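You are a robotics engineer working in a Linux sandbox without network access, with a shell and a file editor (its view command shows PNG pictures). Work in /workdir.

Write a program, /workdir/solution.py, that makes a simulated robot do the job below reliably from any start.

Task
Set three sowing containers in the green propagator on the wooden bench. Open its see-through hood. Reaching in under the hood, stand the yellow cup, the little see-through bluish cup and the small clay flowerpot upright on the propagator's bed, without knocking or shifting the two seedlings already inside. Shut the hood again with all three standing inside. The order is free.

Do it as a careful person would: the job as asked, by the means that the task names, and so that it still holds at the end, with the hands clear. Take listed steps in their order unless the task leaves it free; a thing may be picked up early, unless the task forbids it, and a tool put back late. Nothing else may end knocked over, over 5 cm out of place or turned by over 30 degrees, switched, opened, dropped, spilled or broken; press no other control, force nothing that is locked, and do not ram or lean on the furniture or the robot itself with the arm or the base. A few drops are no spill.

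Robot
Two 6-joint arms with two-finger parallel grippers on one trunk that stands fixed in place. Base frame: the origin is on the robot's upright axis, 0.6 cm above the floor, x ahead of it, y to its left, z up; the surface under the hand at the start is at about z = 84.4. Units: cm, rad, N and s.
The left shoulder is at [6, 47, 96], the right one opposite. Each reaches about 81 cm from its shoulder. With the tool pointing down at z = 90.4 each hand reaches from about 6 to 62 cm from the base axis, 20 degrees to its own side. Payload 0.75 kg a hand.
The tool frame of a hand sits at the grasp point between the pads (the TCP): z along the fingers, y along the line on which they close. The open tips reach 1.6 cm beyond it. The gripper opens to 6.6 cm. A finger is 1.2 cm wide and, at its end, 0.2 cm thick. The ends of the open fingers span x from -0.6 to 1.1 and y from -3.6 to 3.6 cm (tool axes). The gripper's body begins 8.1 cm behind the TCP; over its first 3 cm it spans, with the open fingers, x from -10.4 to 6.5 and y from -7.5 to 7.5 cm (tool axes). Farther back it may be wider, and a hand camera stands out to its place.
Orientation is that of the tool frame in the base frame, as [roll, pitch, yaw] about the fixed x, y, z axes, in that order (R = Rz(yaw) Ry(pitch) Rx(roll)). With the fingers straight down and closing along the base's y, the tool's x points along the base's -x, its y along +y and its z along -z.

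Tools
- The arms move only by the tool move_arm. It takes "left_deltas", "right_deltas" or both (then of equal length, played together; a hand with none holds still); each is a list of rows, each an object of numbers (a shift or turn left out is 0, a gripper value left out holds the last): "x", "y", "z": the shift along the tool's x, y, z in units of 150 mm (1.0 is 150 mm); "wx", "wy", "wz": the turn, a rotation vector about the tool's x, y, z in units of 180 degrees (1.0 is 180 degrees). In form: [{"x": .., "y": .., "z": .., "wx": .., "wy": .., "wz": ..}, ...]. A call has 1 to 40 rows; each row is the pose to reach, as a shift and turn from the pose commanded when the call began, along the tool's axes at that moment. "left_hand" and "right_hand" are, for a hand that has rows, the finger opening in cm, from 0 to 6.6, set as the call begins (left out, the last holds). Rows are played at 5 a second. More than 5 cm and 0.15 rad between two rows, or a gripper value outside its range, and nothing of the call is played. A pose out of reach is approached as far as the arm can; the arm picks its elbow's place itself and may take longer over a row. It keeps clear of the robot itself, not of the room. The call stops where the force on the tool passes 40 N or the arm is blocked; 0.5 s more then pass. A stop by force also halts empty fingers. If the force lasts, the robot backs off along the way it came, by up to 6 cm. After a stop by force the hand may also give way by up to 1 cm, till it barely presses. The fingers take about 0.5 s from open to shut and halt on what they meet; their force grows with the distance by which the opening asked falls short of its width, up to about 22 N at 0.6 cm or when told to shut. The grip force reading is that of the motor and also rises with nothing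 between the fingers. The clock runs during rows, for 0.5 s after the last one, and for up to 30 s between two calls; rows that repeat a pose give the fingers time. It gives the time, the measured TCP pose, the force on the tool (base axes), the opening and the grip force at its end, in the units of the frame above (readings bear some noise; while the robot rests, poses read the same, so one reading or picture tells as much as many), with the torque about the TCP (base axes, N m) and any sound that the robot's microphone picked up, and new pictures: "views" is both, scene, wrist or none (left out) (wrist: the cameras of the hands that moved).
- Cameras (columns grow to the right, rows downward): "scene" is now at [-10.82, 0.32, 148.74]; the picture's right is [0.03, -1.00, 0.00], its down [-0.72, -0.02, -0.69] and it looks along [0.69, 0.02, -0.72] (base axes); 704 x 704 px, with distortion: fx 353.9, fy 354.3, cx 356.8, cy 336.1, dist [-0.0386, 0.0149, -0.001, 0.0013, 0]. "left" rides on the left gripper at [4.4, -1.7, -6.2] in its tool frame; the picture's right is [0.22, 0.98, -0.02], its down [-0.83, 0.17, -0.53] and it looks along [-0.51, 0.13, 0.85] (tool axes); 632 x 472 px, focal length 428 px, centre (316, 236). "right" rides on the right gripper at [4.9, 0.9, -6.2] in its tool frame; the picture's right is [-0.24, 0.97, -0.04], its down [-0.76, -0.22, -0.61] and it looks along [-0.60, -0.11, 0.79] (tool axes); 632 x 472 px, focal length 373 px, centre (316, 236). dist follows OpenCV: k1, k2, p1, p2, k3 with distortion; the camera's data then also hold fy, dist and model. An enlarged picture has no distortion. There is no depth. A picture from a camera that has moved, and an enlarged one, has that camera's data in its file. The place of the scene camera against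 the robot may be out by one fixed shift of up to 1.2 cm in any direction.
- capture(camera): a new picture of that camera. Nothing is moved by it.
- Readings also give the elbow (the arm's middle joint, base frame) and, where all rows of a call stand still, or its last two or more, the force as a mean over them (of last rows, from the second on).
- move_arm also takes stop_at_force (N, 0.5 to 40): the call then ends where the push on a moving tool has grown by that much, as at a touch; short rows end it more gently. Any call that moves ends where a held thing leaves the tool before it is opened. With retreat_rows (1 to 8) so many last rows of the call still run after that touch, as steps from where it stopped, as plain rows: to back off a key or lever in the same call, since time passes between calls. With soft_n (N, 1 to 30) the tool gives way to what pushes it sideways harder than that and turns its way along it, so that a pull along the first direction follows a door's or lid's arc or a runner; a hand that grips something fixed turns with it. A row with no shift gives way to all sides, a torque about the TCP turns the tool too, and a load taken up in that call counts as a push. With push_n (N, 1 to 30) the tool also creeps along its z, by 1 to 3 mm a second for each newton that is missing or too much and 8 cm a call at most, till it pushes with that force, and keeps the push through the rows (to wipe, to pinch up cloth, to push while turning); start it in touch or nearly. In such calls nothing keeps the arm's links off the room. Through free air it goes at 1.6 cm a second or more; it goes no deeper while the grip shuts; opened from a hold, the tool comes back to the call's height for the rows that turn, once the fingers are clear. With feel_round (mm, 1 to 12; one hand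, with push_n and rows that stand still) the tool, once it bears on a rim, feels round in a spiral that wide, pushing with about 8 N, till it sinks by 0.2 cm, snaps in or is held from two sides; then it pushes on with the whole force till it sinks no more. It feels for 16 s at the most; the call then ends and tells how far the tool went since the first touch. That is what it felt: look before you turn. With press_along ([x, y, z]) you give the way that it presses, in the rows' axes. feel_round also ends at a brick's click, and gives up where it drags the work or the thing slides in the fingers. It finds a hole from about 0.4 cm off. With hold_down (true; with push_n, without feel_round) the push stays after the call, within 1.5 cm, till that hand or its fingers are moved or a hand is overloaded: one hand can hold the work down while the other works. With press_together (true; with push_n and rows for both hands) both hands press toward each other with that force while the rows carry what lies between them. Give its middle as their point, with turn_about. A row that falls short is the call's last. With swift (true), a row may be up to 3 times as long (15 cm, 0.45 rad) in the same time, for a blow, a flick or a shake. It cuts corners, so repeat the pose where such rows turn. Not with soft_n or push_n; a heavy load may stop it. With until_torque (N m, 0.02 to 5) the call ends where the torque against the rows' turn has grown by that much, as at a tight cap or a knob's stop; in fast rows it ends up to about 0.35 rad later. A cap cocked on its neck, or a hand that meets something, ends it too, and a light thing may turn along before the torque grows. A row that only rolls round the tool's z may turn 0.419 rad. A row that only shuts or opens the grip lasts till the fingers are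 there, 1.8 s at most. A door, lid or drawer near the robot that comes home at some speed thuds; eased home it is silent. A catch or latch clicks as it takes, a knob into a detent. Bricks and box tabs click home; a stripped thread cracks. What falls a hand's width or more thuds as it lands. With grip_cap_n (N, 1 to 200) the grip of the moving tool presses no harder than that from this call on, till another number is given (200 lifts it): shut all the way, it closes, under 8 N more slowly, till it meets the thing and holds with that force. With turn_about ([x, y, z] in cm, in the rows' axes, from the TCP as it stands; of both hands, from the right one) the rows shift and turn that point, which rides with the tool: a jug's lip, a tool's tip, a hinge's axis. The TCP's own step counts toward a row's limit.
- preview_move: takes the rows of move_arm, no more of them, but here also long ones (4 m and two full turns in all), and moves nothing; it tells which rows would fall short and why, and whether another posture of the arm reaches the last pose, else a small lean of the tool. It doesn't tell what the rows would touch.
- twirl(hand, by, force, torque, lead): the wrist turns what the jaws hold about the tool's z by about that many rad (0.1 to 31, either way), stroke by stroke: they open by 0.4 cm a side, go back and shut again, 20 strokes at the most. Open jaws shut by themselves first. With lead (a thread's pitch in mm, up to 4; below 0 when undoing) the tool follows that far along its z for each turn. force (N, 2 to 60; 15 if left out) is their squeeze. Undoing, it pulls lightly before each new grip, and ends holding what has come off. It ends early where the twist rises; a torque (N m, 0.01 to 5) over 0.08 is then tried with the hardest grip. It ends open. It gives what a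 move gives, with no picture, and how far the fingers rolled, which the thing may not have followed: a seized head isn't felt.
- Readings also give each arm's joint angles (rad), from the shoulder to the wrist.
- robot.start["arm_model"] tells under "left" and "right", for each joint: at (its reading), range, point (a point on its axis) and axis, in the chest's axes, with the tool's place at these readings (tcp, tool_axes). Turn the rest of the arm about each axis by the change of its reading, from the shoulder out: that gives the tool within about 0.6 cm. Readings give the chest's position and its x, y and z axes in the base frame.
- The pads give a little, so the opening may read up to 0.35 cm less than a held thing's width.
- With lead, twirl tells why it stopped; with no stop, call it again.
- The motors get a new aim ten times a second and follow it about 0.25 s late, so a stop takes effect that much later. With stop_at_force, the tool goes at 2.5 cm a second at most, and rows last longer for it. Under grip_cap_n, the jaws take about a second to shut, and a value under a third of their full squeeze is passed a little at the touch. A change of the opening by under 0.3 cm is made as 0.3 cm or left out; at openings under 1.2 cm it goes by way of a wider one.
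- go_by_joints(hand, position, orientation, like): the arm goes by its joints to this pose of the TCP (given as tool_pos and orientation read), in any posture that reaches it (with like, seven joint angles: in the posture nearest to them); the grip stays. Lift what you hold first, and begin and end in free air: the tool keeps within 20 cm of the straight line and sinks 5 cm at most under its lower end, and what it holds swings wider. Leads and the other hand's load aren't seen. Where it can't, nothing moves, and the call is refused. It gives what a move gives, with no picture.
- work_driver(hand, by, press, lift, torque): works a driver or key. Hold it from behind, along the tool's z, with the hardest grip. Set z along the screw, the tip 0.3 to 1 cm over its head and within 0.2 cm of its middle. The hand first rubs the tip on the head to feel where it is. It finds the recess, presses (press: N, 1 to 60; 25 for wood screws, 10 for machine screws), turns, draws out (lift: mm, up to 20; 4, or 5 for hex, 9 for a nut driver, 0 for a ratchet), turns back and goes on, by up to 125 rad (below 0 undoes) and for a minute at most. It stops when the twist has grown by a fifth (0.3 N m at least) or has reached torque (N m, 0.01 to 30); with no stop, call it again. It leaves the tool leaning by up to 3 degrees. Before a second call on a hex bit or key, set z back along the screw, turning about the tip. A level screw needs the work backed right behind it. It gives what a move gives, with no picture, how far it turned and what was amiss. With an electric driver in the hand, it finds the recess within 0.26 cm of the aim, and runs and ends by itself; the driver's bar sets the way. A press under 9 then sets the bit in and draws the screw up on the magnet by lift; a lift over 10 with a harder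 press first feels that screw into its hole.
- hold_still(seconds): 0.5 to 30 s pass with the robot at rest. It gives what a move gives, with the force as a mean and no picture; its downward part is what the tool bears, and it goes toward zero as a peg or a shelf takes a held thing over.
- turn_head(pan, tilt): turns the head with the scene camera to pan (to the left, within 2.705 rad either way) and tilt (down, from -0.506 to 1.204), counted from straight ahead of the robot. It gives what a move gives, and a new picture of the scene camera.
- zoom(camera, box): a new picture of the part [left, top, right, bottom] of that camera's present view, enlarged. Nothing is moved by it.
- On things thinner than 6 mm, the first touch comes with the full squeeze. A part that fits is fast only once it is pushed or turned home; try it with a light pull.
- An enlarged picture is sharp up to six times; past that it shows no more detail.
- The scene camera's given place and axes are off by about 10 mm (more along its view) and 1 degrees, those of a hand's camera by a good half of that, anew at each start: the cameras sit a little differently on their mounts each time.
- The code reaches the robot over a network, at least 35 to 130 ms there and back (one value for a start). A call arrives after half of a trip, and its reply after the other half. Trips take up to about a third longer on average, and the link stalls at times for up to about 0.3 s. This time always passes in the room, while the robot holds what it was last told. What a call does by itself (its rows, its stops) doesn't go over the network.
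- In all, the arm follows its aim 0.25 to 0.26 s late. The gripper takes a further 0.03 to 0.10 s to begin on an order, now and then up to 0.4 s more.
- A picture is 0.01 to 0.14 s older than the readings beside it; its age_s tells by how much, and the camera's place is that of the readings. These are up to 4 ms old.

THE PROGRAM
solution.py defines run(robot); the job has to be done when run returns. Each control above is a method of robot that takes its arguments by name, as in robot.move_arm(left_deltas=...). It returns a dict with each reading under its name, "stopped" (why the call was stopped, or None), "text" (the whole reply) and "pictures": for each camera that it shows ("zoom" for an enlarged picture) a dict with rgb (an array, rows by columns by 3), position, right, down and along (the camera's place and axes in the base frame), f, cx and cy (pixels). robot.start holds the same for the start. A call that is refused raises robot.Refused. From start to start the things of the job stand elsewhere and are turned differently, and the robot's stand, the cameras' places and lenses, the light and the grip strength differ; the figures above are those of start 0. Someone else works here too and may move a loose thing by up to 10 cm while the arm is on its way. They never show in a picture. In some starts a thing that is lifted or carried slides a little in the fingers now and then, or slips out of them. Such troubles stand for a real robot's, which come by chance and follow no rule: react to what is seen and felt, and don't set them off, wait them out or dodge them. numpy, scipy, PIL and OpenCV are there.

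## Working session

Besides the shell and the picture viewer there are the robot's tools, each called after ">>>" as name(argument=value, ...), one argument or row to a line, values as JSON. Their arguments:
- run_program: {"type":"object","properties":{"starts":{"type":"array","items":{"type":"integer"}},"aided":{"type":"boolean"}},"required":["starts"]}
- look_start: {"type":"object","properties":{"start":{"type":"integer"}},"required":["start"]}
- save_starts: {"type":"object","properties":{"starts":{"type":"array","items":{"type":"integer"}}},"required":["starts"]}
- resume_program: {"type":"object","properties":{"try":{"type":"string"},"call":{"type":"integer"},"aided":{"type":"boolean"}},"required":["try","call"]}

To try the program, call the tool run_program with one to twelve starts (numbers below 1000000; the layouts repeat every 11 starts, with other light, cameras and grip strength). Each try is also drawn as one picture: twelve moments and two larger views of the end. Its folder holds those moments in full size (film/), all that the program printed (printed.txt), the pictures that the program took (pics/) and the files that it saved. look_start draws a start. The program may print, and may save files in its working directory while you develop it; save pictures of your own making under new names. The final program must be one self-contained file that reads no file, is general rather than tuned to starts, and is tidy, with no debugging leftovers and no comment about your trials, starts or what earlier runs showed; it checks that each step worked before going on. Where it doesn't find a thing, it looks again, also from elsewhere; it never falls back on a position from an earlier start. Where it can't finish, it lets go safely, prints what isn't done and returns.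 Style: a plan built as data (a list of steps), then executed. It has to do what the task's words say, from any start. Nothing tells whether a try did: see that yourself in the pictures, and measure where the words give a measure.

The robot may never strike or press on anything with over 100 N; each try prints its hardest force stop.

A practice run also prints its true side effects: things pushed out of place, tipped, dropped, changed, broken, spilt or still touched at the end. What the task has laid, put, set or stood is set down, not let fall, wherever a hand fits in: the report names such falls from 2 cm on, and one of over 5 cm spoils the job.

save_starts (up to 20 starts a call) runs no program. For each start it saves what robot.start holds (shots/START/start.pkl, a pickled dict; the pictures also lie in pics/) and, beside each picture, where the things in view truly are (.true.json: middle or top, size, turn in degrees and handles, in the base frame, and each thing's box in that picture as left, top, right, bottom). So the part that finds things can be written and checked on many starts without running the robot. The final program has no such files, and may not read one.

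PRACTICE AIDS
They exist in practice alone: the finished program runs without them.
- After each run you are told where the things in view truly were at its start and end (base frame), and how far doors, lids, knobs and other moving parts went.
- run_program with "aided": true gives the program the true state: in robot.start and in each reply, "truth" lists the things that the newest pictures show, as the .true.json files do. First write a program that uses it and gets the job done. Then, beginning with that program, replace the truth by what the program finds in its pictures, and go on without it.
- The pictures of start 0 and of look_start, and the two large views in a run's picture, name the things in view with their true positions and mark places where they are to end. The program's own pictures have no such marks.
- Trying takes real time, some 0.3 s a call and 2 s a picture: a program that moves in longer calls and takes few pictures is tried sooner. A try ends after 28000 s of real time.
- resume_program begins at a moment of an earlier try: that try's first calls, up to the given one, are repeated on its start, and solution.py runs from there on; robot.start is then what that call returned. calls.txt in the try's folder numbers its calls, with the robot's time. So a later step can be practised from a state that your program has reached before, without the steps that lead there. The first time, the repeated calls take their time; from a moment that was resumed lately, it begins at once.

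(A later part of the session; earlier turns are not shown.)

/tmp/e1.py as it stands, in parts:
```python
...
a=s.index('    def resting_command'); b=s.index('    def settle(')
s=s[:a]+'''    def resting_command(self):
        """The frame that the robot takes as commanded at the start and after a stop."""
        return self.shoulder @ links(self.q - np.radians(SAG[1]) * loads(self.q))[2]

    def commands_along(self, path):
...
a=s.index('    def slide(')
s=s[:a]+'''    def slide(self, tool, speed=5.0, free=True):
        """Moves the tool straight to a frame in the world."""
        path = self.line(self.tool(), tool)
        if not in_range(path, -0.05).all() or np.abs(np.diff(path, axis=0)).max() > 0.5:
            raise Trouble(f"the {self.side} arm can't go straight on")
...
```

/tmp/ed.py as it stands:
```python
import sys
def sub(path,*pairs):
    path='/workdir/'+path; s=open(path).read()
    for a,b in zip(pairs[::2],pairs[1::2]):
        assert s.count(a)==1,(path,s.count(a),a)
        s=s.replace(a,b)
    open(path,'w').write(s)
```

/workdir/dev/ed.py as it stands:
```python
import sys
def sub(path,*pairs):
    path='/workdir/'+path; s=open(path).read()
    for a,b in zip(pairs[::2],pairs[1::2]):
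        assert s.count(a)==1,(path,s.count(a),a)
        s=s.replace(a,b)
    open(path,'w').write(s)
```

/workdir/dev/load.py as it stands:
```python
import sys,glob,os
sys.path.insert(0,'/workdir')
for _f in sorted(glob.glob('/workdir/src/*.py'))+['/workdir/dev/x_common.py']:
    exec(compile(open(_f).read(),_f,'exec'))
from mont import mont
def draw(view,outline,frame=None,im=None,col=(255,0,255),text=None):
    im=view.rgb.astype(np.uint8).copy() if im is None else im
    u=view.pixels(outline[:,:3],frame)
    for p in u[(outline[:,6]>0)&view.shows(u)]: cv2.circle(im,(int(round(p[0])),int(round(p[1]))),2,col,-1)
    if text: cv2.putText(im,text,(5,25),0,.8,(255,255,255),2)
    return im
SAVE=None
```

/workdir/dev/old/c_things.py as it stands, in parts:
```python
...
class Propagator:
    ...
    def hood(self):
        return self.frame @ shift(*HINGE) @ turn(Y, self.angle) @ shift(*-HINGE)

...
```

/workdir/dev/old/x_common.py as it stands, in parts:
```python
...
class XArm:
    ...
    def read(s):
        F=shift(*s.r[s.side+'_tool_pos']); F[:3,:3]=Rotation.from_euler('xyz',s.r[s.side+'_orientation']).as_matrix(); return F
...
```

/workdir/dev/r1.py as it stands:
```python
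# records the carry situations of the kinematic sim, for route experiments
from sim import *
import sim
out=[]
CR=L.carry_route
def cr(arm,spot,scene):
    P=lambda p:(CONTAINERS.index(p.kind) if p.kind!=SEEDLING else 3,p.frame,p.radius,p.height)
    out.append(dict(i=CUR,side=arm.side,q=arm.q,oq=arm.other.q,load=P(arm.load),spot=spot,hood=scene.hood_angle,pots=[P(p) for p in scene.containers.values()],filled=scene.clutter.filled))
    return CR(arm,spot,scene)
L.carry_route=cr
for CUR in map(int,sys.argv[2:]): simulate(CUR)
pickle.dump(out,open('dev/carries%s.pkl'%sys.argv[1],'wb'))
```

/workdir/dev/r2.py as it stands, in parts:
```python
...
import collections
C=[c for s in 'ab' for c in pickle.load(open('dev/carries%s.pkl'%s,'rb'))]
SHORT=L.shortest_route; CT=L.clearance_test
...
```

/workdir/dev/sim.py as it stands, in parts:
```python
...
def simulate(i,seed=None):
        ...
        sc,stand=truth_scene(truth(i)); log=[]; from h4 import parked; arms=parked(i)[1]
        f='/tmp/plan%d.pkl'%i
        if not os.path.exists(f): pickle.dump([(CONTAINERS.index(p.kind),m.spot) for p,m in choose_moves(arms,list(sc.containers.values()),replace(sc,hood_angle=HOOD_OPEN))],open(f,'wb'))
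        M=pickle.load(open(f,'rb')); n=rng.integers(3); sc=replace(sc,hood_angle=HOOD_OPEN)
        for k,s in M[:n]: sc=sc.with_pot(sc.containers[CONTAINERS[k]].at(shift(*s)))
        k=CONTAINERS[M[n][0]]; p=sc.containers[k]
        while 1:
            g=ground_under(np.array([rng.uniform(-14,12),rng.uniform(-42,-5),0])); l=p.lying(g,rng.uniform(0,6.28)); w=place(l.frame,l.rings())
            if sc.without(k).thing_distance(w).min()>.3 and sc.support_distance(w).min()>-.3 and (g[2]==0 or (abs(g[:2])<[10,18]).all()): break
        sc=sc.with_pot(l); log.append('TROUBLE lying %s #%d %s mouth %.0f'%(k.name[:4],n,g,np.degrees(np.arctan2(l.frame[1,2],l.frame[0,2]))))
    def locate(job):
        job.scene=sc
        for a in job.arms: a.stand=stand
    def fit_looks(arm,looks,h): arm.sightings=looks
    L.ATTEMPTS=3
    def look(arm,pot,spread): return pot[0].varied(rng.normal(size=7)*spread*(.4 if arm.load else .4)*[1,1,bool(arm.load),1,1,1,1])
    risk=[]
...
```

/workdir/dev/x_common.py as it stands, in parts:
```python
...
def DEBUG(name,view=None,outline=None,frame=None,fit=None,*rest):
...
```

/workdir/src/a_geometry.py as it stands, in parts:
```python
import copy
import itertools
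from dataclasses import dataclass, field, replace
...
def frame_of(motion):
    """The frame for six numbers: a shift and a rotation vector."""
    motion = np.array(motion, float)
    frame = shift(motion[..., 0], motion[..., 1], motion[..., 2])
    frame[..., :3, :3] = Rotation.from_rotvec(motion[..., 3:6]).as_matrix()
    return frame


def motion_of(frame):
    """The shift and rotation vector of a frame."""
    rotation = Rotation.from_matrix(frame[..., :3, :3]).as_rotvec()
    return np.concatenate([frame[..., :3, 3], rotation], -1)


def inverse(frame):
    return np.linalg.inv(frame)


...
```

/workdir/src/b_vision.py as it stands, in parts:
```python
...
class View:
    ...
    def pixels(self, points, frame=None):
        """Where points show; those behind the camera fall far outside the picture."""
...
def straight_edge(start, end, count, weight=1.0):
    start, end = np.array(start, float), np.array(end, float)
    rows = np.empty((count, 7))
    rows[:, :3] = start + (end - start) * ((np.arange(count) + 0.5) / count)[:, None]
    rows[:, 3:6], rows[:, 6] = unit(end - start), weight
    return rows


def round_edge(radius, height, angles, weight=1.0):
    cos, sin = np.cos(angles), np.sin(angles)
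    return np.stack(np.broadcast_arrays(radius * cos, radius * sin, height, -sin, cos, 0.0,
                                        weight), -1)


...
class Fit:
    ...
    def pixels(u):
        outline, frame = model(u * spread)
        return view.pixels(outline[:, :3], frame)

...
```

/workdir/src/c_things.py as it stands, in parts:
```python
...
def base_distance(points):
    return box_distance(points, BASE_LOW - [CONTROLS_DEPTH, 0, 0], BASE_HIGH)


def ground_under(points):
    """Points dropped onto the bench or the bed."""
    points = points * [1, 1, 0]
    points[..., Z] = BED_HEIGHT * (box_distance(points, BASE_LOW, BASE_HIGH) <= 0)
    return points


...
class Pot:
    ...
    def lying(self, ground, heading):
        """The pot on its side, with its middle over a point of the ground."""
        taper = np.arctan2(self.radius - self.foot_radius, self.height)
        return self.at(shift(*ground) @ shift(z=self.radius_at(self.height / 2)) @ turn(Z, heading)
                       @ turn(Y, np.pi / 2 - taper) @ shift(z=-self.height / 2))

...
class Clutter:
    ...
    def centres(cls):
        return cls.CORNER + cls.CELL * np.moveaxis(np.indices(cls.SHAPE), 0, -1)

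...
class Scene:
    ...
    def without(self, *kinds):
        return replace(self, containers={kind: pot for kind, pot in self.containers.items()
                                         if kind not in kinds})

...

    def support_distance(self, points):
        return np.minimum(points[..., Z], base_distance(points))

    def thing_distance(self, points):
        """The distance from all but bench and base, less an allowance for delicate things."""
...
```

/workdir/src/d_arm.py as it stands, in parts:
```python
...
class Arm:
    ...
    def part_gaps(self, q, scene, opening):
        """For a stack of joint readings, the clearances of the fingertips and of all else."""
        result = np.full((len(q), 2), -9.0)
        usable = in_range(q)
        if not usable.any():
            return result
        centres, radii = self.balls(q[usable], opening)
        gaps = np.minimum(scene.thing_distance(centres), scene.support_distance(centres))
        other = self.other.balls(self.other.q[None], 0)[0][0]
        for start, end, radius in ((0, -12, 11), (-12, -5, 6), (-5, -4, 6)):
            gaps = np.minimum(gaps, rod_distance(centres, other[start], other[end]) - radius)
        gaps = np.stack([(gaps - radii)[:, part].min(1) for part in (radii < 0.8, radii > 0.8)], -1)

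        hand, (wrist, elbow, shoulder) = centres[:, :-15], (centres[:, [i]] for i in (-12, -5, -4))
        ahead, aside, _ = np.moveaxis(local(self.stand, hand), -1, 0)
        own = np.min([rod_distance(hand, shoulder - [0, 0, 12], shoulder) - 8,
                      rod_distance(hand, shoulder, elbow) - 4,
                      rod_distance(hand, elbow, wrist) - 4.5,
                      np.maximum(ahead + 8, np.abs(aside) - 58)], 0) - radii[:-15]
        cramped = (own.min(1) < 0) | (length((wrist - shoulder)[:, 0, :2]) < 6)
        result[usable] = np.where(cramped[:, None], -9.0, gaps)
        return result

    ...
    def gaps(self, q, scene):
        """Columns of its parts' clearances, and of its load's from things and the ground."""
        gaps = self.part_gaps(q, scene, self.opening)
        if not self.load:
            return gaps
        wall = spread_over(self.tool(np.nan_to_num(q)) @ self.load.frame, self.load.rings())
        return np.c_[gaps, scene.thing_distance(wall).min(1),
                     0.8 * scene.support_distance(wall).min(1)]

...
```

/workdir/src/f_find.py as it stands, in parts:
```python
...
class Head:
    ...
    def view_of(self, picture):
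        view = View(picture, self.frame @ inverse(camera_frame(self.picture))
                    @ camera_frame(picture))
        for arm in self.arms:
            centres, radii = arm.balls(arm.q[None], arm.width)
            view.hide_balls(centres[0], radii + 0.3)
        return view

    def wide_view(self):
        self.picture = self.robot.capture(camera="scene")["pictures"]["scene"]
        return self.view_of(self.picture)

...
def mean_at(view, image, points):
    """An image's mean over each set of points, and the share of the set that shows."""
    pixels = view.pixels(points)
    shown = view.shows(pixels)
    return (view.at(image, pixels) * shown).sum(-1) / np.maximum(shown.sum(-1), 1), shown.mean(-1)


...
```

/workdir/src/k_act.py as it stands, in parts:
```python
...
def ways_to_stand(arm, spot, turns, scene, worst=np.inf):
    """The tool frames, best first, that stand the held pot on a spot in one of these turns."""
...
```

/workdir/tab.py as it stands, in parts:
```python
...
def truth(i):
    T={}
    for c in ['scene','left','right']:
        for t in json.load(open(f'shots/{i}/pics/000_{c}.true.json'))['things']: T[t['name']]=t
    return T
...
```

```bash
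cd /workdir && export OMP_NUM_THREADS=1 OPENBLAS_NUM_THREADS=1
A=""; B=""; for i in 0 1 2 3 4 5 6 7 8 9 10; do A="$A $((i+33)):$((i+20)) $((i+55)):$((i+60))"; B="$B $((i+44)):$((i+40)) $((i+22)):$((i+80))"; done
nohup python3 -u dev/sim.py $A > /tmp/sa.txt 2>&1 &
nohup python3 -u dev/sim.py $B > /tmp/sb.txt 2>&1 &
sleep 1; cat src/b_vision.py
```

```text
# --------------------------------------------------------------------------------------
# Pictures, and the fitting of outlines to them
# --------------------------------------------------------------------------------------

DIRECTIONS = 8


def camera_frame(picture):
    """A picture's camera as a frame: x to the right, y down, z along its view."""
    frame = np.eye(4)
    frame[:3] = np.transpose([picture[key] for key in ("right", "down", "along", "position")])
    return frame_of(motion_of(frame))


def halved(picture):
    """A picture without distortion at half its size."""
    rgb = cv2.resize(np.asarray(picture["rgb"]), None, fx=0.5, fy=0.5, interpolation=cv2.INTER_AREA)
    return dict(rgb=rgb, f=picture["f"] / 2,
                cx=picture["cx"] / 2 - 0.25, cy=picture["cy"] / 2 - 0.25)


def direction_index(normals):
    angles = np.arctan2(normals[:, 1], normals[:, 0])
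    return np.rint(angles * DIRECTIONS / np.pi).astype(int) % DIRECTIONS


class View:
    """A picture together with the frame in which its camera is believed to be."""

    def __init__(self, picture, frame):
        self.frame = frame
        self.focal = np.array([picture["f"], picture.get("fy", picture["f"])])
        self.centre = np.array([picture["cx"], picture["cy"]])
        self.distortion = picture.get("dist")
        self.size = np.array(picture["rgb"].shape[1::-1])
        self.rgb = cv2.GaussianBlur(np.asarray(picture["rgb"], np.float32), (0, 0), 1.1)
        red, green, blue = np.moveaxis(np.log(self.rgb + 25), -1, 0)
        self.tone = np.dstack([(red + green + blue) / 4, 1.6 * (red - green),
                               0.5 * (red + green) - blue])
        self.hidden = np.zeros(self.rgb.shape[:2], np.uint8)
        self._edge_distances = None

    @property
    def eye(self):
        return self.frame[:3, 3]

    def copy(self):
        view = copy.copy(self)
        view.hidden = self.hidden.copy()
        return view

    def pixels(self, points, frame=None):
        """Where points show; those behind the camera fall far outside the picture."""
        seen = local(self.frame if frame is None else frame, points)
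        flat = seen[..., :2] / np.maximum(seen[..., 2:], 1e-3)
        if self.distortion is not None:
            k1, k2, p1, p2, k3 = self.distortion
            x, y = np.moveaxis(np.clip(flat, -2, 2), -1, 0)
            r = x * x + y * y
            bulge = k1 * r + k2 * r * r + k3 * r ** 3
            flat = flat + (r < 3.5)[..., None] * np.stack(
                [x * bulge + 2 * p1 * x * y + p2 * (r + 2 * x * x),
                 y * bulge + p1 * (r + 2 * y * y) + 2 * p2 * x * y], -1)
        return self.centre + self.focal * flat

    def at(self, image, pixels):
        """An image's values at the nearest pixels."""
        index = np.clip(np.rint(pixels), 0, self.size - 1).astype(int)
        return image[index[..., 1], index[..., 0]]

    def shows(self, pixels):
        inside = ((pixels >= 3) & (pixels < self.size - 3)).all(-1)
        return inside & (self.at(self.hidden, pixels) == 0)

    def hide_balls(self, centres, radii):
        """Leaves out of all fits what these balls cover."""
        depths = local(self.frame, centres)[:, Z]
        for pixel, depth, radius in zip(self.pixels(centres), depths, radii):
            if depth > radius and np.abs(pixel).max() < 3000:
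                size = int(self.focal[0] * radius / depth) + 3
                cv2.circle(self.hidden, (int(pixel[0]), int(pixel[1])), size, 1, -1)

    def hull(self, points):
        return cv2.convexHull(np.int32(np.clip(self.pixels(points), -9000, 9000)))

    def hide_hull(self, points, border):
        """Leaves out of all fits what a convex body covers, and a border of some pixels."""
        if local(self.frame, points)[:, Z].min() > 0.2:
            hull = self.hull(points)
            cv2.fillConvexPoly(self.hidden, hull, 1)
            cv2.polylines(self.hidden, [hull], True, 1, 2 * border + 1)

    def uncover_hull(self, points):
        if len(points) > 2 and local(self.frame, points)[:, Z].min() > 0.2:
            cv2.fillConvexPoly(self.hidden, self.hull(points), 0)

    def edge_distances(self):
        """For each direction of edges, every pixel's distance from the nearest such edge."""
        if self._edge_distances is None:
            smooth = cv2.GaussianBlur(self.tone, (0, 0), 1.0)
            dx, dy = (cv2.Sobel(smooth, cv2.CV_32F, i, 1 - i) / 8 for i in (1, 0))
            xx, xy, yy = (dx * dx).sum(-1), (dx * dy).sum(-1), (dy * dy).sum(-1)
            strength, angle = np.sqrt(xx + yy), 0.5 * np.arctan2(2 * xy, xx - yy)
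            floor = 1e4 * max(0.008, 2.2 * np.median(strength))
            edges = cv2.Canny(np.int16(1e4 * strength * np.cos(angle)),
                              np.int16(1e4 * strength * np.sin(angle)),
                              floor, 1.7 * floor, L2gradient=True) > 0
            self._edge_distances = np.stack([
                cv2.distanceTransform(
                    np.uint8(~(edges & (np.abs(wrap(2 * (angle - direction))) < 0.7))),
                    cv2.DIST_L2, 3)
                for direction in np.arange(DIRECTIONS) * np.pi / DIRECTIONS])
        return self._edge_distances

    def edge_match(self, outline):
        """How well an outline lies on edges as it is (0 to 1); what is hidden counts a little."""
        here = self.pixels(outline[:, :3])
        along = self.pixels(outline[:, :3] + 0.01 * outline[:, 3:6]) - here
        gaps = self.at(np.moveaxis(self.edge_distances(), 0, -1), here)
        gaps = gaps[np.arange(len(here)), direction_index(along[:, ::-1] * [1, -1])]
        match = np.where(self.shows(here), np.exp(-gaps ** 2 / 32), 0.3)
        return np.average(match, weights=outline[:, 6])

    def nearest_edges(self, pixels, normals, reach):
        """How far along each normal the best edge lies, and how clear it is (0 to 1)."""
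        offsets = np.arange(-reach - 1.5, reach + 1.6, 0.5)
        grid = pixels[:, None] + normals[:, None] * offsets[:, None]
        sideways = normals[:, None, ::-1] * [1, -1]
        profile = np.mean([cv2.remap(self.tone, np.float32(grid + k * sideways), None,
                                     cv2.INTER_LINEAR, borderMode=cv2.BORDER_REPLICATE)
                           for k in (-3, -1.5, 0, 1.5, 3)], 0)
        step = length(profile[:, 4:] - profile[:, :-4])
        peaks = step[:, 1:-1] * (step[:, 1:-1] >= np.maximum(step[:, 2:], step[:, :-2]))
        clear = peaks ** 2 / (peaks ** 2 + 0.03 ** 2)
        offsets = offsets[3:-3]
        best = np.argmax(np.sqrt(peaks) * clear * np.exp(-0.5 * (offsets / reach) ** 2), 1)
        return offsets[best], clear[np.arange(len(best)), best]


# An outline is an array of rows: a point, the edge's direction there, and a weight that
# is 0 where the edge doesn't show.

def straight_edge(start, end, count, weight=1.0):
    start, end = np.array(start, float), np.array(end, float)
    rows = np.empty((count, 7))
    rows[:, :3] = start + (end - start) * ((np.arange(count) + 0.5) / count)[:, None]
    rows[:, 3:6], rows[:, 6] = unit(end - start), weight
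    return rows


def round_edge(radius, height, angles, weight=1.0):
    cos, sin = np.cos(angles), np.sin(angles)
    return np.stack(np.broadcast_arrays(radius * cos, radius * sin, height, -sin, cos, 0.0,
                                        weight), -1)


def rod_edges(start, end, radius, eye, count, outward=np.zeros(3)):
    """Both flanks of a rod; with outward, only those that face outward along each axis."""
    start, end = np.array(start, float), np.array(end, float)
    flank = radius * unit(np.cross(end - start, eye - start))
    return [straight_edge(start + n, end + n, count, (n * outward > -1e-9).all())
            for n in (flank, -flank)]


def carried(frame, outline):
    """An outline given in a frame, in the frame's parent."""
    return np.c_[place(frame, outline[:, :3]), outline[:, 3:6] @ frame[:3, :3].T, outline[:, 6]]


@dataclass
class Fit:
    values: np.ndarray
    information: np.ndarray  # what the picture alone tells about the values
    support: float           # the share of the visible outline that lies on edges
    visible: float           # the share of the outline that is in the picture


def fit_outline(view, model, spread, search=True):
    """Finds the values for which model(values), an outline and a camera frame, fits a view.

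    The values are expected near 0, with the given standard deviations.
    """
    spread = np.array(spread, float)

    def pixels(u):
        outline, frame = model(u * spread)
        return view.pixels(outline[:, :3], frame)

    def linearised(u):
        outline, frame = model(u * spread)
        here, slope = slopes(pixels, u)
        along = unit(view.pixels(outline[:, :3] + 0.01 * outline[:, 3:6], frame) - here)
        seen = (outline[:, 6] > 0) & view.shows(here)
        share = outline[seen, 6].sum() / outline[:, 6].sum()
        return here[seen], slope[seen], along[seen, ::-1] * [1, -1], outline[seen, 6], share

    def refined(u):
        for reach in (8, 5, 3, 2, 2):
            here, slope, normals, weights, share = linearised(u)
            if len(here) < 12:
                return Fit(u * spread, np.zeros((len(u), len(u))), 0.0, share)
            offsets, clear = view.nearest_edges(here, normals, reach)
            across, step = np.einsum("ni,nik->nk", normals, slope), 0 * u
            for _ in range(4):
                trust = weights * clear / (1 + ((offsets - across @ step) / (0.3 * reach)) ** 2)
                information = 0.5 * across.T @ (across * trust[:, None])
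                step = np.linalg.solve(information + np.eye(len(u)),
                                       0.5 * across.T @ (trust * offsets) - u)
            u = u + step
        support = np.average(clear * np.exp(-(offsets - across @ step) ** 2 / 3), weights=weights)
        return Fit(u * spread, information / np.outer(spread, spread), support, share)

    def searched(u, blurs, random):
        """An annealed random search on the distances to edges."""
        here, slope, normals, weights, _ = linearised(u)
        if len(here) < 12:
            return u
        directions = direction_index(normals)
        motion = np.einsum("nik,nil->kl", slope, slope) / len(here)
        best = u[None]
        for scatter, blur in zip(blurs, blurs[1:]):
            root = np.linalg.cholesky(inverse(np.eye(len(u)) + motion / scatter ** 2))
            trials = best[random.integers(len(best), size=2000)]
            trials = np.vstack([best, trials + random.normal(size=trials.shape) @ root.T])
            moved = here + np.tensordot(trials - u, slope, (1, 2))
            index = np.clip(moved + 0.5, 0, view.size - 1).astype(int)
            gaps = view.edge_distances()[directions, index[..., 1], index[..., 0]]
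            cost = np.minimum(gaps / (2 * blur), 1) @ weights / weights.sum()
            best = trials[np.argsort(cost + 0.003 * (trials ** 2).sum(1))[:40]]
        return best[0]

    starts = [np.zeros(len(spread))]
    if search:
        random = np.random.default_rng(0)
        for blurs in ((1e3, 16, 11, 8), (1e3, 8, 8, 6), (1e3, 5, 5, 4)):
            starts.append(searched(searched(starts[0], blurs, random), (6, 4, 3, 2), random))
    return max(map(refined, starts),
               key=lambda fit: fit.support - 0.003 * ((fit.values / spread) ** 2).sum())
```

```bash
cd /workdir && cat src/f_find.py src/g_calibrate.py; cat src/*.py | grep -v '^ *DEBUG(' | awk 'length>100 {print length": "$0}'
```

```text
# --------------------------------------------------------------------------------------
# Finding the propagator with the head's camera
# --------------------------------------------------------------------------------------

ROUGH_BENCH_HEIGHT = 84.4


class Head:
    """The scene camera."""

    def __init__(self, robot, arms):
        self.robot, self.arms = robot, arms
        self.stand = np.eye(4)  # the robot's base frame in the world
        self.mount = np.eye(4)  # the camera's true frame in the one that is reported
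        self.picture = robot.start["pictures"]["scene"]
        self.angles = np.array(robot.start["head pan, tilt"])

    @property
    def frame(self):
        return self.stand @ camera_frame(self.picture) @ self.mount

    def turn_by(self, pan, tilt):
        self.angles = np.clip(self.angles + [pan, tilt], [-1.5, 0.2], [1.5, 1.15])
        reply = self.robot.turn_head(pan=float(self.angles[0]), tilt=float(self.angles[1]))
        self.picture = reply["pictures"]["scene"]

    def aim(self, point):
        x, y, z = np.transpose([self.frame[:3, Z], unit(point - self.frame[:3, 3])])
        self.turn_by(wrap(np.diff(np.arctan2(y, x))[0]), -np.diff(np.arcsin(z))[0])

    def view_of(self, picture):
        view = View(picture, self.frame @ inverse(camera_frame(self.picture))
                    @ camera_frame(picture))
        for arm in self.arms:
            centres, radii = arm.balls(arm.q[None], arm.width)
            view.hide_balls(centres[0], radii + 0.3)
        return view

    def wide_view(self):
        self.picture = self.robot.capture(camera="scene")["pictures"]["scene"]
        return self.view_of(self.picture)

    def close_view(self, point, radius):
        """An enlarged picture of what lies within a radius of a point."""
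        wide = View(self.picture, self.frame)
        half = np.clip(radius * wide.focal[0] / local(self.frame, point)[Z],
                       wide.size.min() / 12, wide.size.min() / 2)
        middle = np.clip(wide.pixels(point), half, wide.size - half)
        box = [int(edge) for edge in np.r_[middle - half, middle + half]]
        return self.view_of(self.robot.zoom(camera="scene", box=box)["pictures"]["zoom"])

    def set_frame(self, frame):
        """Takes the camera to be at this frame in the world, on a robot that stands level."""
        reported = camera_frame(self.picture)
        heading = turn(Z, motion_of(frame @ inverse(reported))[5])
        self.stand = shift(*frame[:3, 3]) @ heading @ shift(*-reported[:3, 3])
        self.mount = inverse(self.stand @ reported) @ frame
        for arm in self.arms:
            arm.stand = self.stand


def mean_at(view, image, points):
    """An image's mean over each set of points, and the share of the set that shows."""
    pixels = view.pixels(points)
    shown = view.shows(pixels)
    return (view.at(image, pixels) * shown).sum(-1) / np.maximum(shown.sum(-1), 1), shown.mean(-1)


def peaks(places, scores, count, apart):
    """The indices of the best scores whose places lie well apart."""
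    found = []
    for _ in range(count):
        found.append(np.argmax(scores))
        scores = np.where(length(places - places[found[-1]]) < apart, -np.inf, scores)
    return found


def redness_at(view, frames, points):
    """For each frame, how light and red a view is at its points, and the share that shows."""
    return mean_at(view, view.tone @ [0.5, 1, 0], spread_over(frames, points))


def propagator_guesses(view):
    """Frames, best first, at which a view shows a green slab of the base's size on wood."""
    inside = np.vstack([grid([-10, -3, 4], [-18, -9, 0, 9, 18], [BED_HEIGHT]),
                        grid([BASE_LOW[X]], np.linspace(-19, 19, 8), [2])])
    borders = [grid([-15, -17], np.linspace(-19, 19, 6), [0])]
    borders += [grid([-13, -9, -5], [y], [2]) for y in (-25, 25)]
    poses = grid(np.arange(15, 95, 1.5), np.arange(-100, 100, 1.5), np.arange(-0.5, 0.51, 0.1))
    frames = shift(poses[:, 0], poses[:, 1], ROUGH_BENCH_HEIGHT) @ turn(Z, poses[:, 2])
    green, shown = redness_at(view, frames, inside)
    front, right, left = [np.maximum(wood - green, 0) * np.minimum(2 * share, 1) for wood, share
                          in (redness_at(view, frames, border) for border in borders)]
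    return frames[peaks(poses, np.minimum(2 * shown, 1) * front * (right + left), 2, 15)]


def base_offset(view):
    """The small shift and turn at which the base's silhouette best parts green from wood."""
    outline = base_outline(view.eye)
    points, along = outline[outline[:, 6] > 0, :3], outline[outline[:, 6] > 0, 3:6]
    outward = unit(np.cross(along, view.eye - points))
    outward *= np.sign((outward * (points - [0, 0, BED_HEIGHT / 2])).sum(1))[:, None]
    poses = grid(*[np.arange(-7, 7.1, 0.5)] * 2, np.arange(-0.21, 0.22, 0.03))
    frames = shift(poses[:, 0], poses[:, 1]) @ turn(Z, poses[:, 2])
    redness = view.tone @ [0.5, 1, 0]
    outer, inner = (view.pixels(spread_over(frames, points + k * outward)) for k in (0.7, -0.7))
    steps = np.clip(view.at(redness, outer) - view.at(redness, inner), 0, 0.4)
    return frames[np.argmax((steps * view.shows(outer) * view.shows(inner)).sum(1))]


def hood_angle_guess(view):
    """The hood's angle at which its outline lies nearest to the edges in a view."""
    angles = np.radians(np.arange(0, 51))
    return angles[np.argmax([view.edge_match(hood_outline(a, view.eye)) for a in angles])]


def fit_propagator(view, angle, looseness=1.0):
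    """The fit of the propagator's outline, the camera's frame and the hood's angle.

    With no angle, the base alone is fitted.
    """
    def model(values):
        frame = shift(*values[6] * unit(view.eye)) @ frame_of(values[:6]) @ view.frame
        if angle is None:
            return base_outline(view.eye), frame
        return propagator_outline(angle + values[7], view.eye), frame

    spread = np.r_[looseness * np.array([0.4, 0.4, 0.4, 0.015, 0.015, 0.03, 2.0]), 0.03]
    fit = fit_outline(view, model, spread, search=angle is not None)
    DEBUG('propagator', view, *model(fit.values), fit)
    return fit, model(fit.values)[1], (angle or 0) + fit.values[7]


def refit_propagator(view, frame):
    """As fit_propagator, for a camera near this frame and any angle of the hood."""
    view.frame = frame
    view.frame = fit_propagator(view, hood_angle_guess(view))[1]
    return fit_propagator(view, hood_angle_guess(view))


def find_propagator(head):
    """Makes the propagator's frame the world's, and returns the hood's angle."""
    for pan in (0, 0.4, -0.8, -0.4, 1.6):
        head.set_frame(camera_frame(head.picture))
        head.turn_by(pan, 0)
        for guess in propagator_guesses(head.view_of(head.picture)):
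            head.set_frame(inverse(guess) @ camera_frame(head.picture))
            head.aim(np.array([0, -20, 0]))
            view = head.close_view(np.array([0, 0, 10]), 36)
            view.frame = inverse(base_offset(view)) @ view.frame
            starts = [fit_propagator(view, None)[1],
                      *shift(*np.outer(unit(view.eye), [0, 2.5, -2.5])) @ view.frame]
            fit, frame, angle = max((refit_propagator(view, start) for start in starts),
                                    key=lambda result: result[0].support)
            if fit.support > 0.5 and fit.visible > 0.6:
                head.set_frame(frame)
                return angle
    raise Trouble("the propagator is nowhere to be seen")


def measure_hood(head):
    view = head.close_view(np.array([0, 0, 14]), 36)
    fit, _, angle = fit_propagator(view, hood_angle_guess(view), 0.2)
    if fit.support < 0.4:
        raise Trouble("the hood can't be made out")
    return angle


# --------------------------------------------------------------------------------------
# Calibrating an arm by its hand's pictures of the propagator
# --------------------------------------------------------------------------------------

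SIGHTING_NOISE = np.diag(np.repeat([0.08, 0.002], 3) ** 2)
SIGHTINGS_NEEDED, HOOD_DOUBT = 5, 0.012


def camera_slope(arm, q):
    """How the hand camera's frame at joint readings q depends on the arm's errors."""
    back = inverse(arm.camera(q))
    return slopes(lambda errors: motion_of(back @ arm.camera(q, errors)), arm.errors, 1e-6)[1]


def sight_propagator(arm, q, view, hood_angle):
    """How well the propagator fits a view taken at joint readings q, and the sighting."""
    view.frame, slope = arm.camera(q), camera_slope(arm, q)
    spread = np.sqrt(np.diag(slope @ arm.doubt @ slope.T + 9 * SIGHTING_NOISE))
    base, hood = base_outline(view.eye), hood_outline(hood_angle, view.eye)

    def model(values):
        return (np.vstack([base, carried(hood_frame(values[6]), hood)]),
                view.frame @ frame_of(values[:6]))

    fit = fit_outline(view, model, np.r_[spread, HOOD_DOUBT])
    whole = fit.information / 4
    information = (whole - np.outer(whole[6], whole[6]) / (whole[6, 6] + HOOD_DOUBT ** -2))[:6, :6]
    information = np.linalg.solve(np.eye(6) + information @ SIGHTING_NOISE, information)
    return (fit.support * min(fit.visible / 0.6, 1),
            (q, view.frame @ frame_of(fit.values[:6]), information))


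def fit_looks(arm, looks, hood_angle):
    """Calibrates the arm anew, beginning with the looks that fit best by themselves."""
    arm.sightings = []
    arm.calibrate()
    waiting = sorted(looks, key=lambda look: -sight_propagator(arm, *look, hood_angle)[0])
    for least in (0.62, 0.58, 0.52):
        turn_now, waiting = waiting, []
        for q, view in turn_now:
            support, sighting = sight_propagator(arm, q, view, hood_angle)
            DEBUG('sighting', view, propagator_outline(hood_angle, view.eye), sighting[1], None, round(support, 2))
            if support > least:
                arm.sightings.append(sighting)
                arm.calibrate()
            else:
                waiting.append((q, view))
    DEBUG('misses', [round(m @ i @ m, 1) for q, f, i in arm.sightings for m in [motion_of(inverse(f) @ arm.camera(q))]])
    for q, view in looks:
        view.frame = arm.camera(q)


def viewing_poses(arm, scene, point, headings, dips, distances, count=1000):
    """Random joint readings, well clear of everything, with the hand's camera on a point."""
    def between(low, high):
        return RANDOM.uniform(low, high, count)

    cameras = (shift(*point) @ turn(Z, between(*headings)) @ turn(Y, between(*dips))
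               @ shift(x=-between(*distances)) @ turn(Y, np.pi / 2)
               @ turn(Z, between(-np.pi, np.pi)) @ turn(X, -0.15))
    q = arm.joints(cameras @ inverse(arm.bracket))
    q = q[(q[:, 4] > BENT_WRIST) & in_range(q, 0.15)]
    return q[arm.clearance(q, scene, WIDE_OPEN) > 7]


def calibrate(arm, scene):
    """Looks at the propagator from the poses that tell most about the arm's errors.

    Returns the views.
    """
    def worth(q):
        slope = camera_slope(arm, q)
        gain = np.linalg.slogdet(slope @ inverse(known) @ slope.T + 4 * SIGHTING_NOISE)[1]
        return gain - 0.6 * length((q - arm.q) * JOINT_WEIGHTS)

    middle = np.array([-7.0, 0.0, 8.0])
    nearest = max(33.0, length(arm.root(arm.errors)[:3, 3] - middle) - 62)
    known, looks, arm.opening = np.diag(ERROR_SPREAD ** -2), [], WIDE_OPEN
    for count in (SIGHTINGS_NEEDED + 1, 3, 3):
        for _ in range(count):
            poses = viewing_poses(arm, scene, middle, (-1.5, 1.5), (0.4, 1.3),
                                  (nearest, nearest + 15), 2000)
            if len(poses):
                go(arm, max(poses[:30], key=worth), scene, 6.0)
                looks.append((arm.q, arm.view()))
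                slope = camera_slope(arm, arm.q)
                known = known + slope.T @ inverse(4 * SIGHTING_NOISE) @ slope
        fit_looks(arm, looks, scene.hood_angle)
        if len(arm.sightings) >= SIGHTINGS_NEEDED:
            return [view for _, view in looks]
    return []


102:             weight, count = np.clip((half - 0.6) / 0.6, 0, 1), 2 + round(13 * (z1 - z0) / self.height)
101:             edges += [low] + [straight_edge(low[i, :3], high[i, :3], count, weight) for i in (0, -1)]
101:     inside, shown = mean_at(view, image, centres[:, None] + np.vstack([0.3 * ring[::3], 0.7 * ring]))
102:         lying = [pot.lying(ground_under(pot.foot), heading) for heading in np.arange(20) * np.pi / 10]
101:     turns = frame_of(np.linspace(0, 1, 5)[:, None] * motion_of(hanging @ inverse(upright))) @ upright
```

```bash
cd /workdir && python3 - <<'E'
import sys; sys.path.insert(0,'dev')
from ed import sub
sub('src/a_geometry.py','import copy\n','''"""Stands three sowing containers in the propagator and shuts its hood over them.

The head finds the propagator, and the hands' pictures of it calibrate the arms. From what is
seen, a plan is built as a list of steps (see the last section): open the hood; for each
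container pick it up, carry it in and stand it on the bed; shut the hood. Every step checks its
result. If one fails, the hands set down what they hold, and the robot looks and plans anew.
"""

import copy
''')
sub('src/c_things.py','''            weight, count = np.clip((half - 0.6) / 0.6, 0, 1), 2 + round(13 * (z1 - z0) / self.height)
            low, high = round_edge(r0, z0, angles, weight), round_edge(r1, z1, angles)
            edges += [low] + [straight_edge(low[i, :3], high[i, :3], count, weight) for i in (0, -1)]
''','''            weight = np.clip((half - 0.6) / 0.6, 0, 1)
            count = 2 + round(13 * (z1 - z0) / self.height)
            low, high = round_edge(r0, z0, angles, weight), round_edge(r1, z1, angles)
            edges += [low, *(straight_edge(low[i, :3], high[i, :3], count, weight)
                             for i in (0, -1))]
''')
sub('src/h_pots.py','''    inside, shown = mean_at(view, image, centres[:, None] + np.vstack([0.3 * ring[::3], 0.7 * ring]))
''','''    disc = np.vstack([0.3 * ring[::3], 0.7 * ring])
    inside, shown = mean_at(view, image, centres[:, None] + disc)
''','''        lying = [pot.lying(ground_under(pot.foot), heading) for heading in np.arange(20) * np.pi / 10]
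''','''        lying = [pot.lying(ground_under(pot.foot), heading)
                 for heading in np.radians(np.arange(0, 360, 18))]
''')
sub('src/k_act.py','''    turns = frame_of(np.linspace(0, 1, 5)[:, None] * motion_of(hanging @ inverse(upright))) @ upright
    tools = ways_to_stand(arm, spot, turns, job.scene.without(kind))
''','''    tilts = frame_of(np.linspace(0, 1, 5)[:, None] * motion_of(hanging @ inverse(upright)))
    tools = ways_to_stand(arm, spot, tilts @ upright, job.scene.without(kind))
''')
sub('src/f_find.py',"key=lambda result: result[0].support)","key=lambda result: result[0].support)")
sub('src/b_vision.py','''        grid = pixels[:, None] + normals''','''        across = pixels[:, None] + normals''','np.float32(grid + k * sideways)','np.float32(across + k * sideways)')
E
cat > dev/unused.py <<'E'
import ast,re,glob,collections
s=''.join(l for f in sorted(glob.glob('/workdir/src/*.py')) for l in open(f) if not l.strip().startswith('DEBUG('))
t=ast.parse(s); used=collections.Counter()
for n in ast.walk(t):
    if isinstance(n,ast.Name) and isinstance(n.ctx,ast.Load): used[n.id]+=1
    if isinstance(n,ast.Attribute) and isinstance(n.ctx,ast.Load): used[n.attr]+=1
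for n in ast.walk(t):
    if isinstance(n,(ast.FunctionDef,ast.ClassDef)):
        if not used[n.name] and n.name not in('run','__init__'): print('def',n.name)
    if isinstance(n,ast.FunctionDef):
        L={m.id for m in ast.walk(n) if isinstance(m,ast.Name) and isinstance(m.ctx,ast.Load)}
        for v in {m.id for m in ast.walk(n) if isinstance(m,ast.Name) and isinstance(m.ctx,ast.Store)}|{a.arg for a in n.args.args}:
            if v not in L and v!='_': print('local',n.name,v)
    if isinstance(n,ast.Name) and isinstance(n.ctx,ast.Store) and not used[n.id] and n.id!='_': print('name',n.id)
    if isinstance(n,ast.Attribute) and isinstance(n.ctx,ast.Store) and not used[n.attr]: print('attr',n.attr)
print([l for l in s.split('\n') if len(l)>100])
E
python3 dev/unused.py; python3 - <<'E'
import sys; sys.path.insert(0,'/workdir')
from tab import truth
import numpy as np
print({tuple(truth(i)['propagator hood']['size']) for i in range(76)}.__len__(), list({tuple(truth(i)['propagator hood']['size']) for i in range(76)})[:5])
E
cat /tmp/sa.txt /tmp/sb.txt | cut -c1-170
```

```text
local support_distance self
def wide_view
[]Traceback (most recent call last):
  File "<stdin>", line 4, in <module>
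KeyError: 'size'
```

```bash
cd /workdir && python3 - <<'E'
import sys; sys.path.insert(0,'dev'); sys.path.insert(0,'.')
from ed import sub
sub('src/f_find.py','''    def wide_view(self):
        self.picture = self.robot.capture(camera="scene")["pictures"]["scene"]
        return self.view_of(self.picture)

''','')
sub('src/c_things.py','''    def support_distance(self, points):
        return np.minimum(points[..., Z], base_distance(points))

''','','''def ground_under(points):''','''def ground_distance(points):
    return np.minimum(points[..., Z], base_distance(points))


def ground_under(points):''')
s=open('src/d_arm.py').read().replace('scene.support_distance','ground_distance'); open('src/d_arm.py','w').write(s)
sub('src/d_arm.py','''        return np.c_[gaps, scene.thing_distance(wall).min(1),
                     0.8 * ground_distance(wall).min(1)]''','''        return np.c_[gaps, scene.thing_distance(wall).min(1), 0.8 * ground_distance(wall).min(1)]''')
sub('dev/sim.py','sc.support_distance','ground_distance')
from tab import truth
import numpy as np
print(truth(0)['propagator hood'])
D=[(np.linalg.norm(np.subtract(t['pivot'],t['handles'][0])),np.linalg.norm(np.subtract(t['pivot'],t['centre']))) for t in (truth(i)['propagator hood'] for i in range(76))]
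print(np.min(D,0),np.max(D,0)); print(sorted(round(truth(i)['propagator hood']['now']) for i in range(76))[-10:])
print({tuple(truth(i)['propagator bed']['size']) for i in range(76) if 'propagator bed' in truth(i)})
E
grep -n support_distance src/*.py; python3 dev/unused.py; sleep 400; cat /tmp/sa.txt /tmp/sb.txt | cut -c1-170
```

```text
{'name': 'propagator hood', 'centre': [45.0, 14.3, 101.5], 'handles': [[29.3, 14.0, 101.0]], 'moves': 'turns', 'axis': [-0.02, 1.0, 0.0], 'pivot': [56.4, 14.5, 90.5], 'now': 9.4, 'shut_open': [0.0, 48.0]}
[29.0503012  15.73054354] [29.14000686 15.85528303]
[9, 9, 9, 9, 9, 9, 9, 9, 9, 9]
{(38.0, 22.0)}
[]
== 33 20 robot 460 cpu 71 elbow [0.97, 1.05] carried/front/brink [176.  56.   0.] [203, 203, 221, 313] top 9.0 All three stand under the shut hood.
== 55 60 robot 440 cpu 99 elbow [0.92, 1.04] carried/front/brink [185.  53.   5.] [209, 265, 328, 354] top 8.0 All three stand under the shut hood.
== 34 21 robot 285 cpu 98 elbow [1.01, 1.13] carried/front/brink [145.   9.   0.] [91, 165, 266, 704] top 8.0 All three stand under the shut hood.
== 56 61 robot 307 cpu 135 elbow [1.0, 1.09] carried/front/brink [148.   0.   0.] [71, 101, 174, 251] top 8.0 All three stand under the shut hood.
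== 44 40 robot 439 cpu 84 elbow [1.05, 1.15] carried/front/brink [197.  46.   0.] [179, 196, 224, 248] top 8.0 All three stand under the shut hood.
== 22 80 robot 440 cpu 98 elbow [0.99, 1.0] carried/front/brink [200.  47.   0.] [196, 200, 227, 293] top 9.0 All three stand under the shut hood.
== 45 41 robot 307 cpu 134 elbow [0.89, 0.93] carried/front/brink [142.   0.   0.] [74, 100, 192, 317] top 8.0 All three stand under the shut hood.
== 23 81 robot 292 cpu 94 elbow [0.88, 0.9] carried/front/brink [131.   0.   0.] [75, 78, 112, 157] top 8.0 All three stand under the shut hood.
```

```bash
cd /workdir && while pgrep -f dev/sim.py >/dev/null; do sleep 10; done; cat /tmp/sa.txt /tmp/sb.txt | sed 's/carried.front.brink//; s/All three.*/OK/' | cut -c1-170
```

```text
Still running in the background as job /tmp/bash_jobs.1000/dd28f592c44f (pid 8049).
```

```bash
cd /workdir && cat /tmp/sa.txt /tmp/sb.txt | sed 's/carried.front.brink//; s/All three.*/OK/; s/elbow.*top/top/' | cut -c1-170; export OMP_NUM_THREADS=1 OPENBLAS_NUM_THREADS=1; rm -f /tmp/plan*.pkl
A=""; B=""; for i in 0 1 2 3 4; do A="$A $i:$((i+120)) $i:$((i+140)) $i:$((i+160))"; done;  for i in 5 6 7 8 9 10; do B="$B $i:$((i+120)) $i:$((i+140)) $i:$((i+160))"; done
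nohup python3 -u dev/sim.py $A > /tmp/la.txt 2>&1 &
nohup python3 -u dev/sim.py $B > /tmp/lb.txt 2>&1 &
```

```text
== 33 20 robot 460 cpu 71 top 9.0 OK
== 55 60 robot 440 cpu 99 top 8.0 OK
== 34 21 robot 285 cpu 98 top 8.0 OK
== 56 61 robot 307 cpu 135 top 8.0 OK
== 35 22 robot 371 cpu 111 top 8.0 OK
== 57 62 robot 389 cpu 102 top 8.0 OK
== 36 23 robot 312 cpu 89 top 8.0 OK
== 58 63 robot 318 cpu 71 top 8.0 OK
== 37 24 robot 329 cpu 204 top 12.0 OK
     moved blui [ -6.  -28.2]
     arrangement 28.9 31.6
     carry route 0.1 False
     carry route 0.1 False
     carry route 0.1 False
     carry route 0.5 False
     carry route 0.5 False
     carry route 0.5 False
     carry route 1 False
     carry route 1 False
     carry route 1 False
     Couldn't carry it to the bed: there is no way to its place for the clay flowerpot.
     TROUBLE Couldn't carry it to the bed: there is no way to its place for the clay flowerpot. 
     arrangement 14.8 14.6
     carry route 0.1 False
     carry route 0.1 False
     carry route 0.1 False
     narrow route 0.3
== 59 64 robot 335 cpu 177 top 9.0 OK
     moved blui [ -3.01 -27.49]
     arrangement 28.9 31.6
     carry route 0.1 False
     carry route 0.1 False
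     carry route 0.1 False
     carry route 0.5 False
     carry route 0.5 False
     carry route 0.5 False
     carry route 1 False
     carry route 1 False
     carry route 1 False
     Couldn't carry it to the bed: there is no way to its place for the clay flowerpot.
     TROUBLE Couldn't carry it to the bed: there is no way to its place for the clay flowerpot. 
     arrangement 19.4 19.2
== 38 25 robot 381 cpu 110 top 8.0 OK
== 60 65 robot 363 cpu 111 top 8.0 OK
== 39 26 robot 380 cpu 63 top 8.0 OK
== 61 66 robot 401 cpu 54 top 8.0 OK
== 40 27 robot 378 cpu 82 top 8.0 OK
== 62 67 robot 381 cpu 83 top 9.0 OK
== 41 28 robot 354 cpu 72 top 8.0 OK
== 63 68 robot 343 cpu 64 top 8.0 OK
== 42 29 robot 379 cpu 67 top 9.0 OK
== 64 69 robot 362 cpu 73 top 8.0 OK
== 43 30 robot 292 cpu 64 top 8.0 OK
== 65 70 robot 294 cpu 72 top 8.0 OK
== 44 40 robot 439 cpu 84 top 8.0 OK
== 22 80 robot 440 cpu 98 top 9.0 OK
== 45 41 robot 307 cpu 134 top 8.0 OK
== 23 81 robot 292 cpu 94 top 8.0 OK
== 46 42 robot 372 cpu 108 top 8.0 OK
== 24 82 robot 388 cpu 106 top 8.0 OK
== 47 43 robot 319 cpu 86 top 8.0 OK
== 25 83 robot 319 cpu 78 top 8.0 OK
== 48 44 robot 373 cpu 131 top 8.0 OK
== 26 84 robot 322 cpu 133 top 12.0 OK
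== 49 45 robot 371 cpu 94 top 8.0 OK
== 27 85 robot 371 cpu 106 top 8.0 OK
== 50 46 robot 395 cpu 57 top 8.0 OK
== 28 86 robot 390 cpu 69 top 9.0 OK
== 51 47 robot 381 cpu 81 top 8.0 OK
== 29 87 robot 364 cpu 83 top 8.0 OK
== 52 48 robot 392 cpu 70 top 8.0 OK
== 30 88 robot 341 cpu 66 top 8.0 OK
== 53 49 robot 364 cpu 70 top 8.0 OK
== 31 89 robot 413 cpu 72 top 8.0 OK
== 54 50 robot 306 cpu 77 top 9.0 OK
== 32 90 robot 294 cpu 71 top 8.0 OK
```

```bash
cd /workdir && export OMP_NUM_THREADS=1 OPENBLAS_NUM_THREADS=1; sed -i 's/^for CUR in map(int,sys.argv\[2:\]): simulate(CUR)/for A in sys.argv[2:]:\n    A=list(map(int,A.split(":"))); CUR=A[0]; simulate(*A)/' dev/r1.py && timeout 575 python3 dev/r1.py c 37:24 | tail -30 | head -1
```

```text
== 37 24 robot 312 cpu 141 elbow [0.81, 1.21] carried/front/brink [187.  55.   0.] [116, 122, 575, 619] top 9.0 All three stand under the shut hood.
```

```bash
cd /workdir && export OMP_NUM_THREADS=1 OPENBLAS_NUM_THREADS=1; python3 - <<'E'
import sys; sys.path.insert(0,'dev')
from ed import sub
sub('dev/r2.py',"for s in 'ab' for","for s in os.environ.get('SETS','ab') for")
E
SETS=cccccc timeout 570 python3 dev/r2.py -v -w | sed 's/  */ /g' | grep -v blui | cut -c1-200;  cat /tmp/la.txt /tmp/lb.txt | grep -E '^==|lying' | sed 's/carried.front.brink//; s/All three.*/OK/; s/elbow.*top/top/' | cut -c1-120
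```

```text
0 37 l yell [ 8. -39. 2.] [-4. 13.] [ 81.5 1644.3 49.6 0. 1.8 1. 94. 2.3] [94] {'body': 60, 'load': 1, 'ground': 1, 'kin': 1}
4 37 l yell [ 8. -39. 2.] [-4. 13.] [ 96.3 1650.9 45. 0. 2.8 1. 156. 2.1] [156] {'body': 110, 'ground': 1}
6 37 NO ROUTE [608, 640, 617, 624, 672, 629, 637, 645, 615] {'body': 3041, 'ground': 67, 'kin': 1154, 'load': 219, 'tips': 19}
10 37 l clay [ 30. -26. 1.] [-2. -7.] [ 57. 186.1 0. 0. 68.9 8. 4891. 1. ] [635, 647, 629, 631, 670, 627, 613, 439] {'body': 2662, 'ground': 52, 'load': 231, 'kin': 857, 'tips': 13}
20 37 l yell [ 8. -39. 2.] [-4. 13.] [ 87.1 1424.7 37. 0. 2.1 1. 118. 2.4] [118] {'body': 80}
22 37 l clay [ 30. -26. 1.] [-2. -7.] [ 63.5 335.6 0.7 0. 56.2 8. 5079. 1. ] [625, 652, 632, 629, 658, 628, 640, 615] {'body': 2744, 'ground': 46, 'kin': 868, 'load': 281, 'tips': 37}
2 37 NO ROUTE [607, 619, 621, 621, 666, 609, 643, 667, 622] {'ground': 56, 'body': 2942, 'kin': 1192, 'load': 280, 'tips': 30}
8 37 l yell [ 8. -39. 2.] [-4. 13.] [ 83.9 1956.1 49. 7.1 6.2 1. 369. 2.3] [369] {'body': 241, 'ground': 33, 'load': 4}
12 37 l yell [ 8. -39. 2.] [-4. 13.] [ 84.2 1441.6 40.6 0. 2.3 1. 122. 2.3] [122] {'body': 73, 'ground': 2}
14 37 l clay [ 30. -26. 1.] [-2. -7.] [ 59.5 250.9 0. 0. 7.8 1. 538. 1.5] [538] {'body': 311, 'ground': 9, 'kin': 70, 'load': 18}
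16 37 l yell [ 8. -39. 2.] [-4. 13.] [ 116. 1545.1 36.9 0. 2.6 1. 146. 2.5] [146] {'body': 98}
18 37 NO ROUTE [631, 656, 621, 622, 681, 621, 619, 660, 639] {'ground': 45, 'body': 3045, 'kin': 1149, 'load': 243, 'tips': 18}
15 len/expo/front/brink/time/searches/passages/gap [ 55.75 729.97 17.25 0.47 10.23 1.93 769.67 1.98] max time 68.9
== 0 120 robot 200 cpu 55 top 17.0 OK
     TROUBLE lying clay #2 [  0.12 -28.19   0.  ] mouth -8
== 0 140 robot 128 cpu 3 top 0 Not done: the clay flowerpot isn't standing on the bed; the 
     TROUBLE lying clay #2 [ -1.81 -33.89   0.  ] mouth 61
== 0 160 robot 301 cpu 59 top 13.0 OK
     TROUBLE lying blui #1 [ -4.83 -41.65   0.  ] mouth 171
== 1 121 robot 138 cpu 43 top 0 Not done: the yellow cup isn't standing on the bed; the clay
     TROUBLE lying yell #1 [ -2.44 -27.69   0.  ] mouth 77
== 1 141 robot 126 cpu 3 top 0 Not done: the clay flowerpot isn't standing on the bed; the 
     TROUBLE lying clay #2 [  5.12 -27.07   0.  ] mouth 29
== 1 161 robot 257 cpu 94 top 31.0 OK
     TROUBLE lying yell #1 [  6.59 -33.01   0.  ] mouth 165
== 2 122 robot 203 cpu 81 top 32.0 OK
     TROUBLE lying clay #2 [  6.09 -39.22   0.  ] mouth -34
== 5 125 robot 214 cpu 40 top 15.0 OK
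     TROUBLE lying blui #2 [ -9.33 -38.27   0.  ] mouth -79
== 5 145 robot 252 cpu 46 top 18.0 OK
     TROUBLE lying clay #1 [-8.56 -9.41  5.  ] mouth -115
== 5 165 robot 130 cpu 63 top 0 Not done: the bluish cup isn't standing on the bed; the clay
     TROUBLE lying clay #1 [ 4.03 -5.26  5.  ] mouth 46
== 6 126 robot 125 cpu 38 top 0 Not done: the yellow cup isn't standing on the bed; the blui
     TROUBLE lying blui #0 [ 11.46 -37.45   0.  ] mouth 37
== 6 146 robot 197 cpu 8 top 15.0 OK
     TROUBLE lying yell #2 [ -5.31 -12.66   5.  ] mouth 159
== 6 166 robot 214 cpu 15 top 12.0 OK
     TROUBLE lying yell #2 [ -2.69 -36.49   0.  ] mouth 121
== 7 127 robot 312 cpu 89 top 32.0 OK
     TROUBLE lying blui #0 [ -7.03 -40.24   0.  ] mouth -30
== 7 147 robot 245 cpu 16 top 27.0 OK
     TROUBLE lying clay #2 [  0.3  -13.31   5.  ] mouth 102
```

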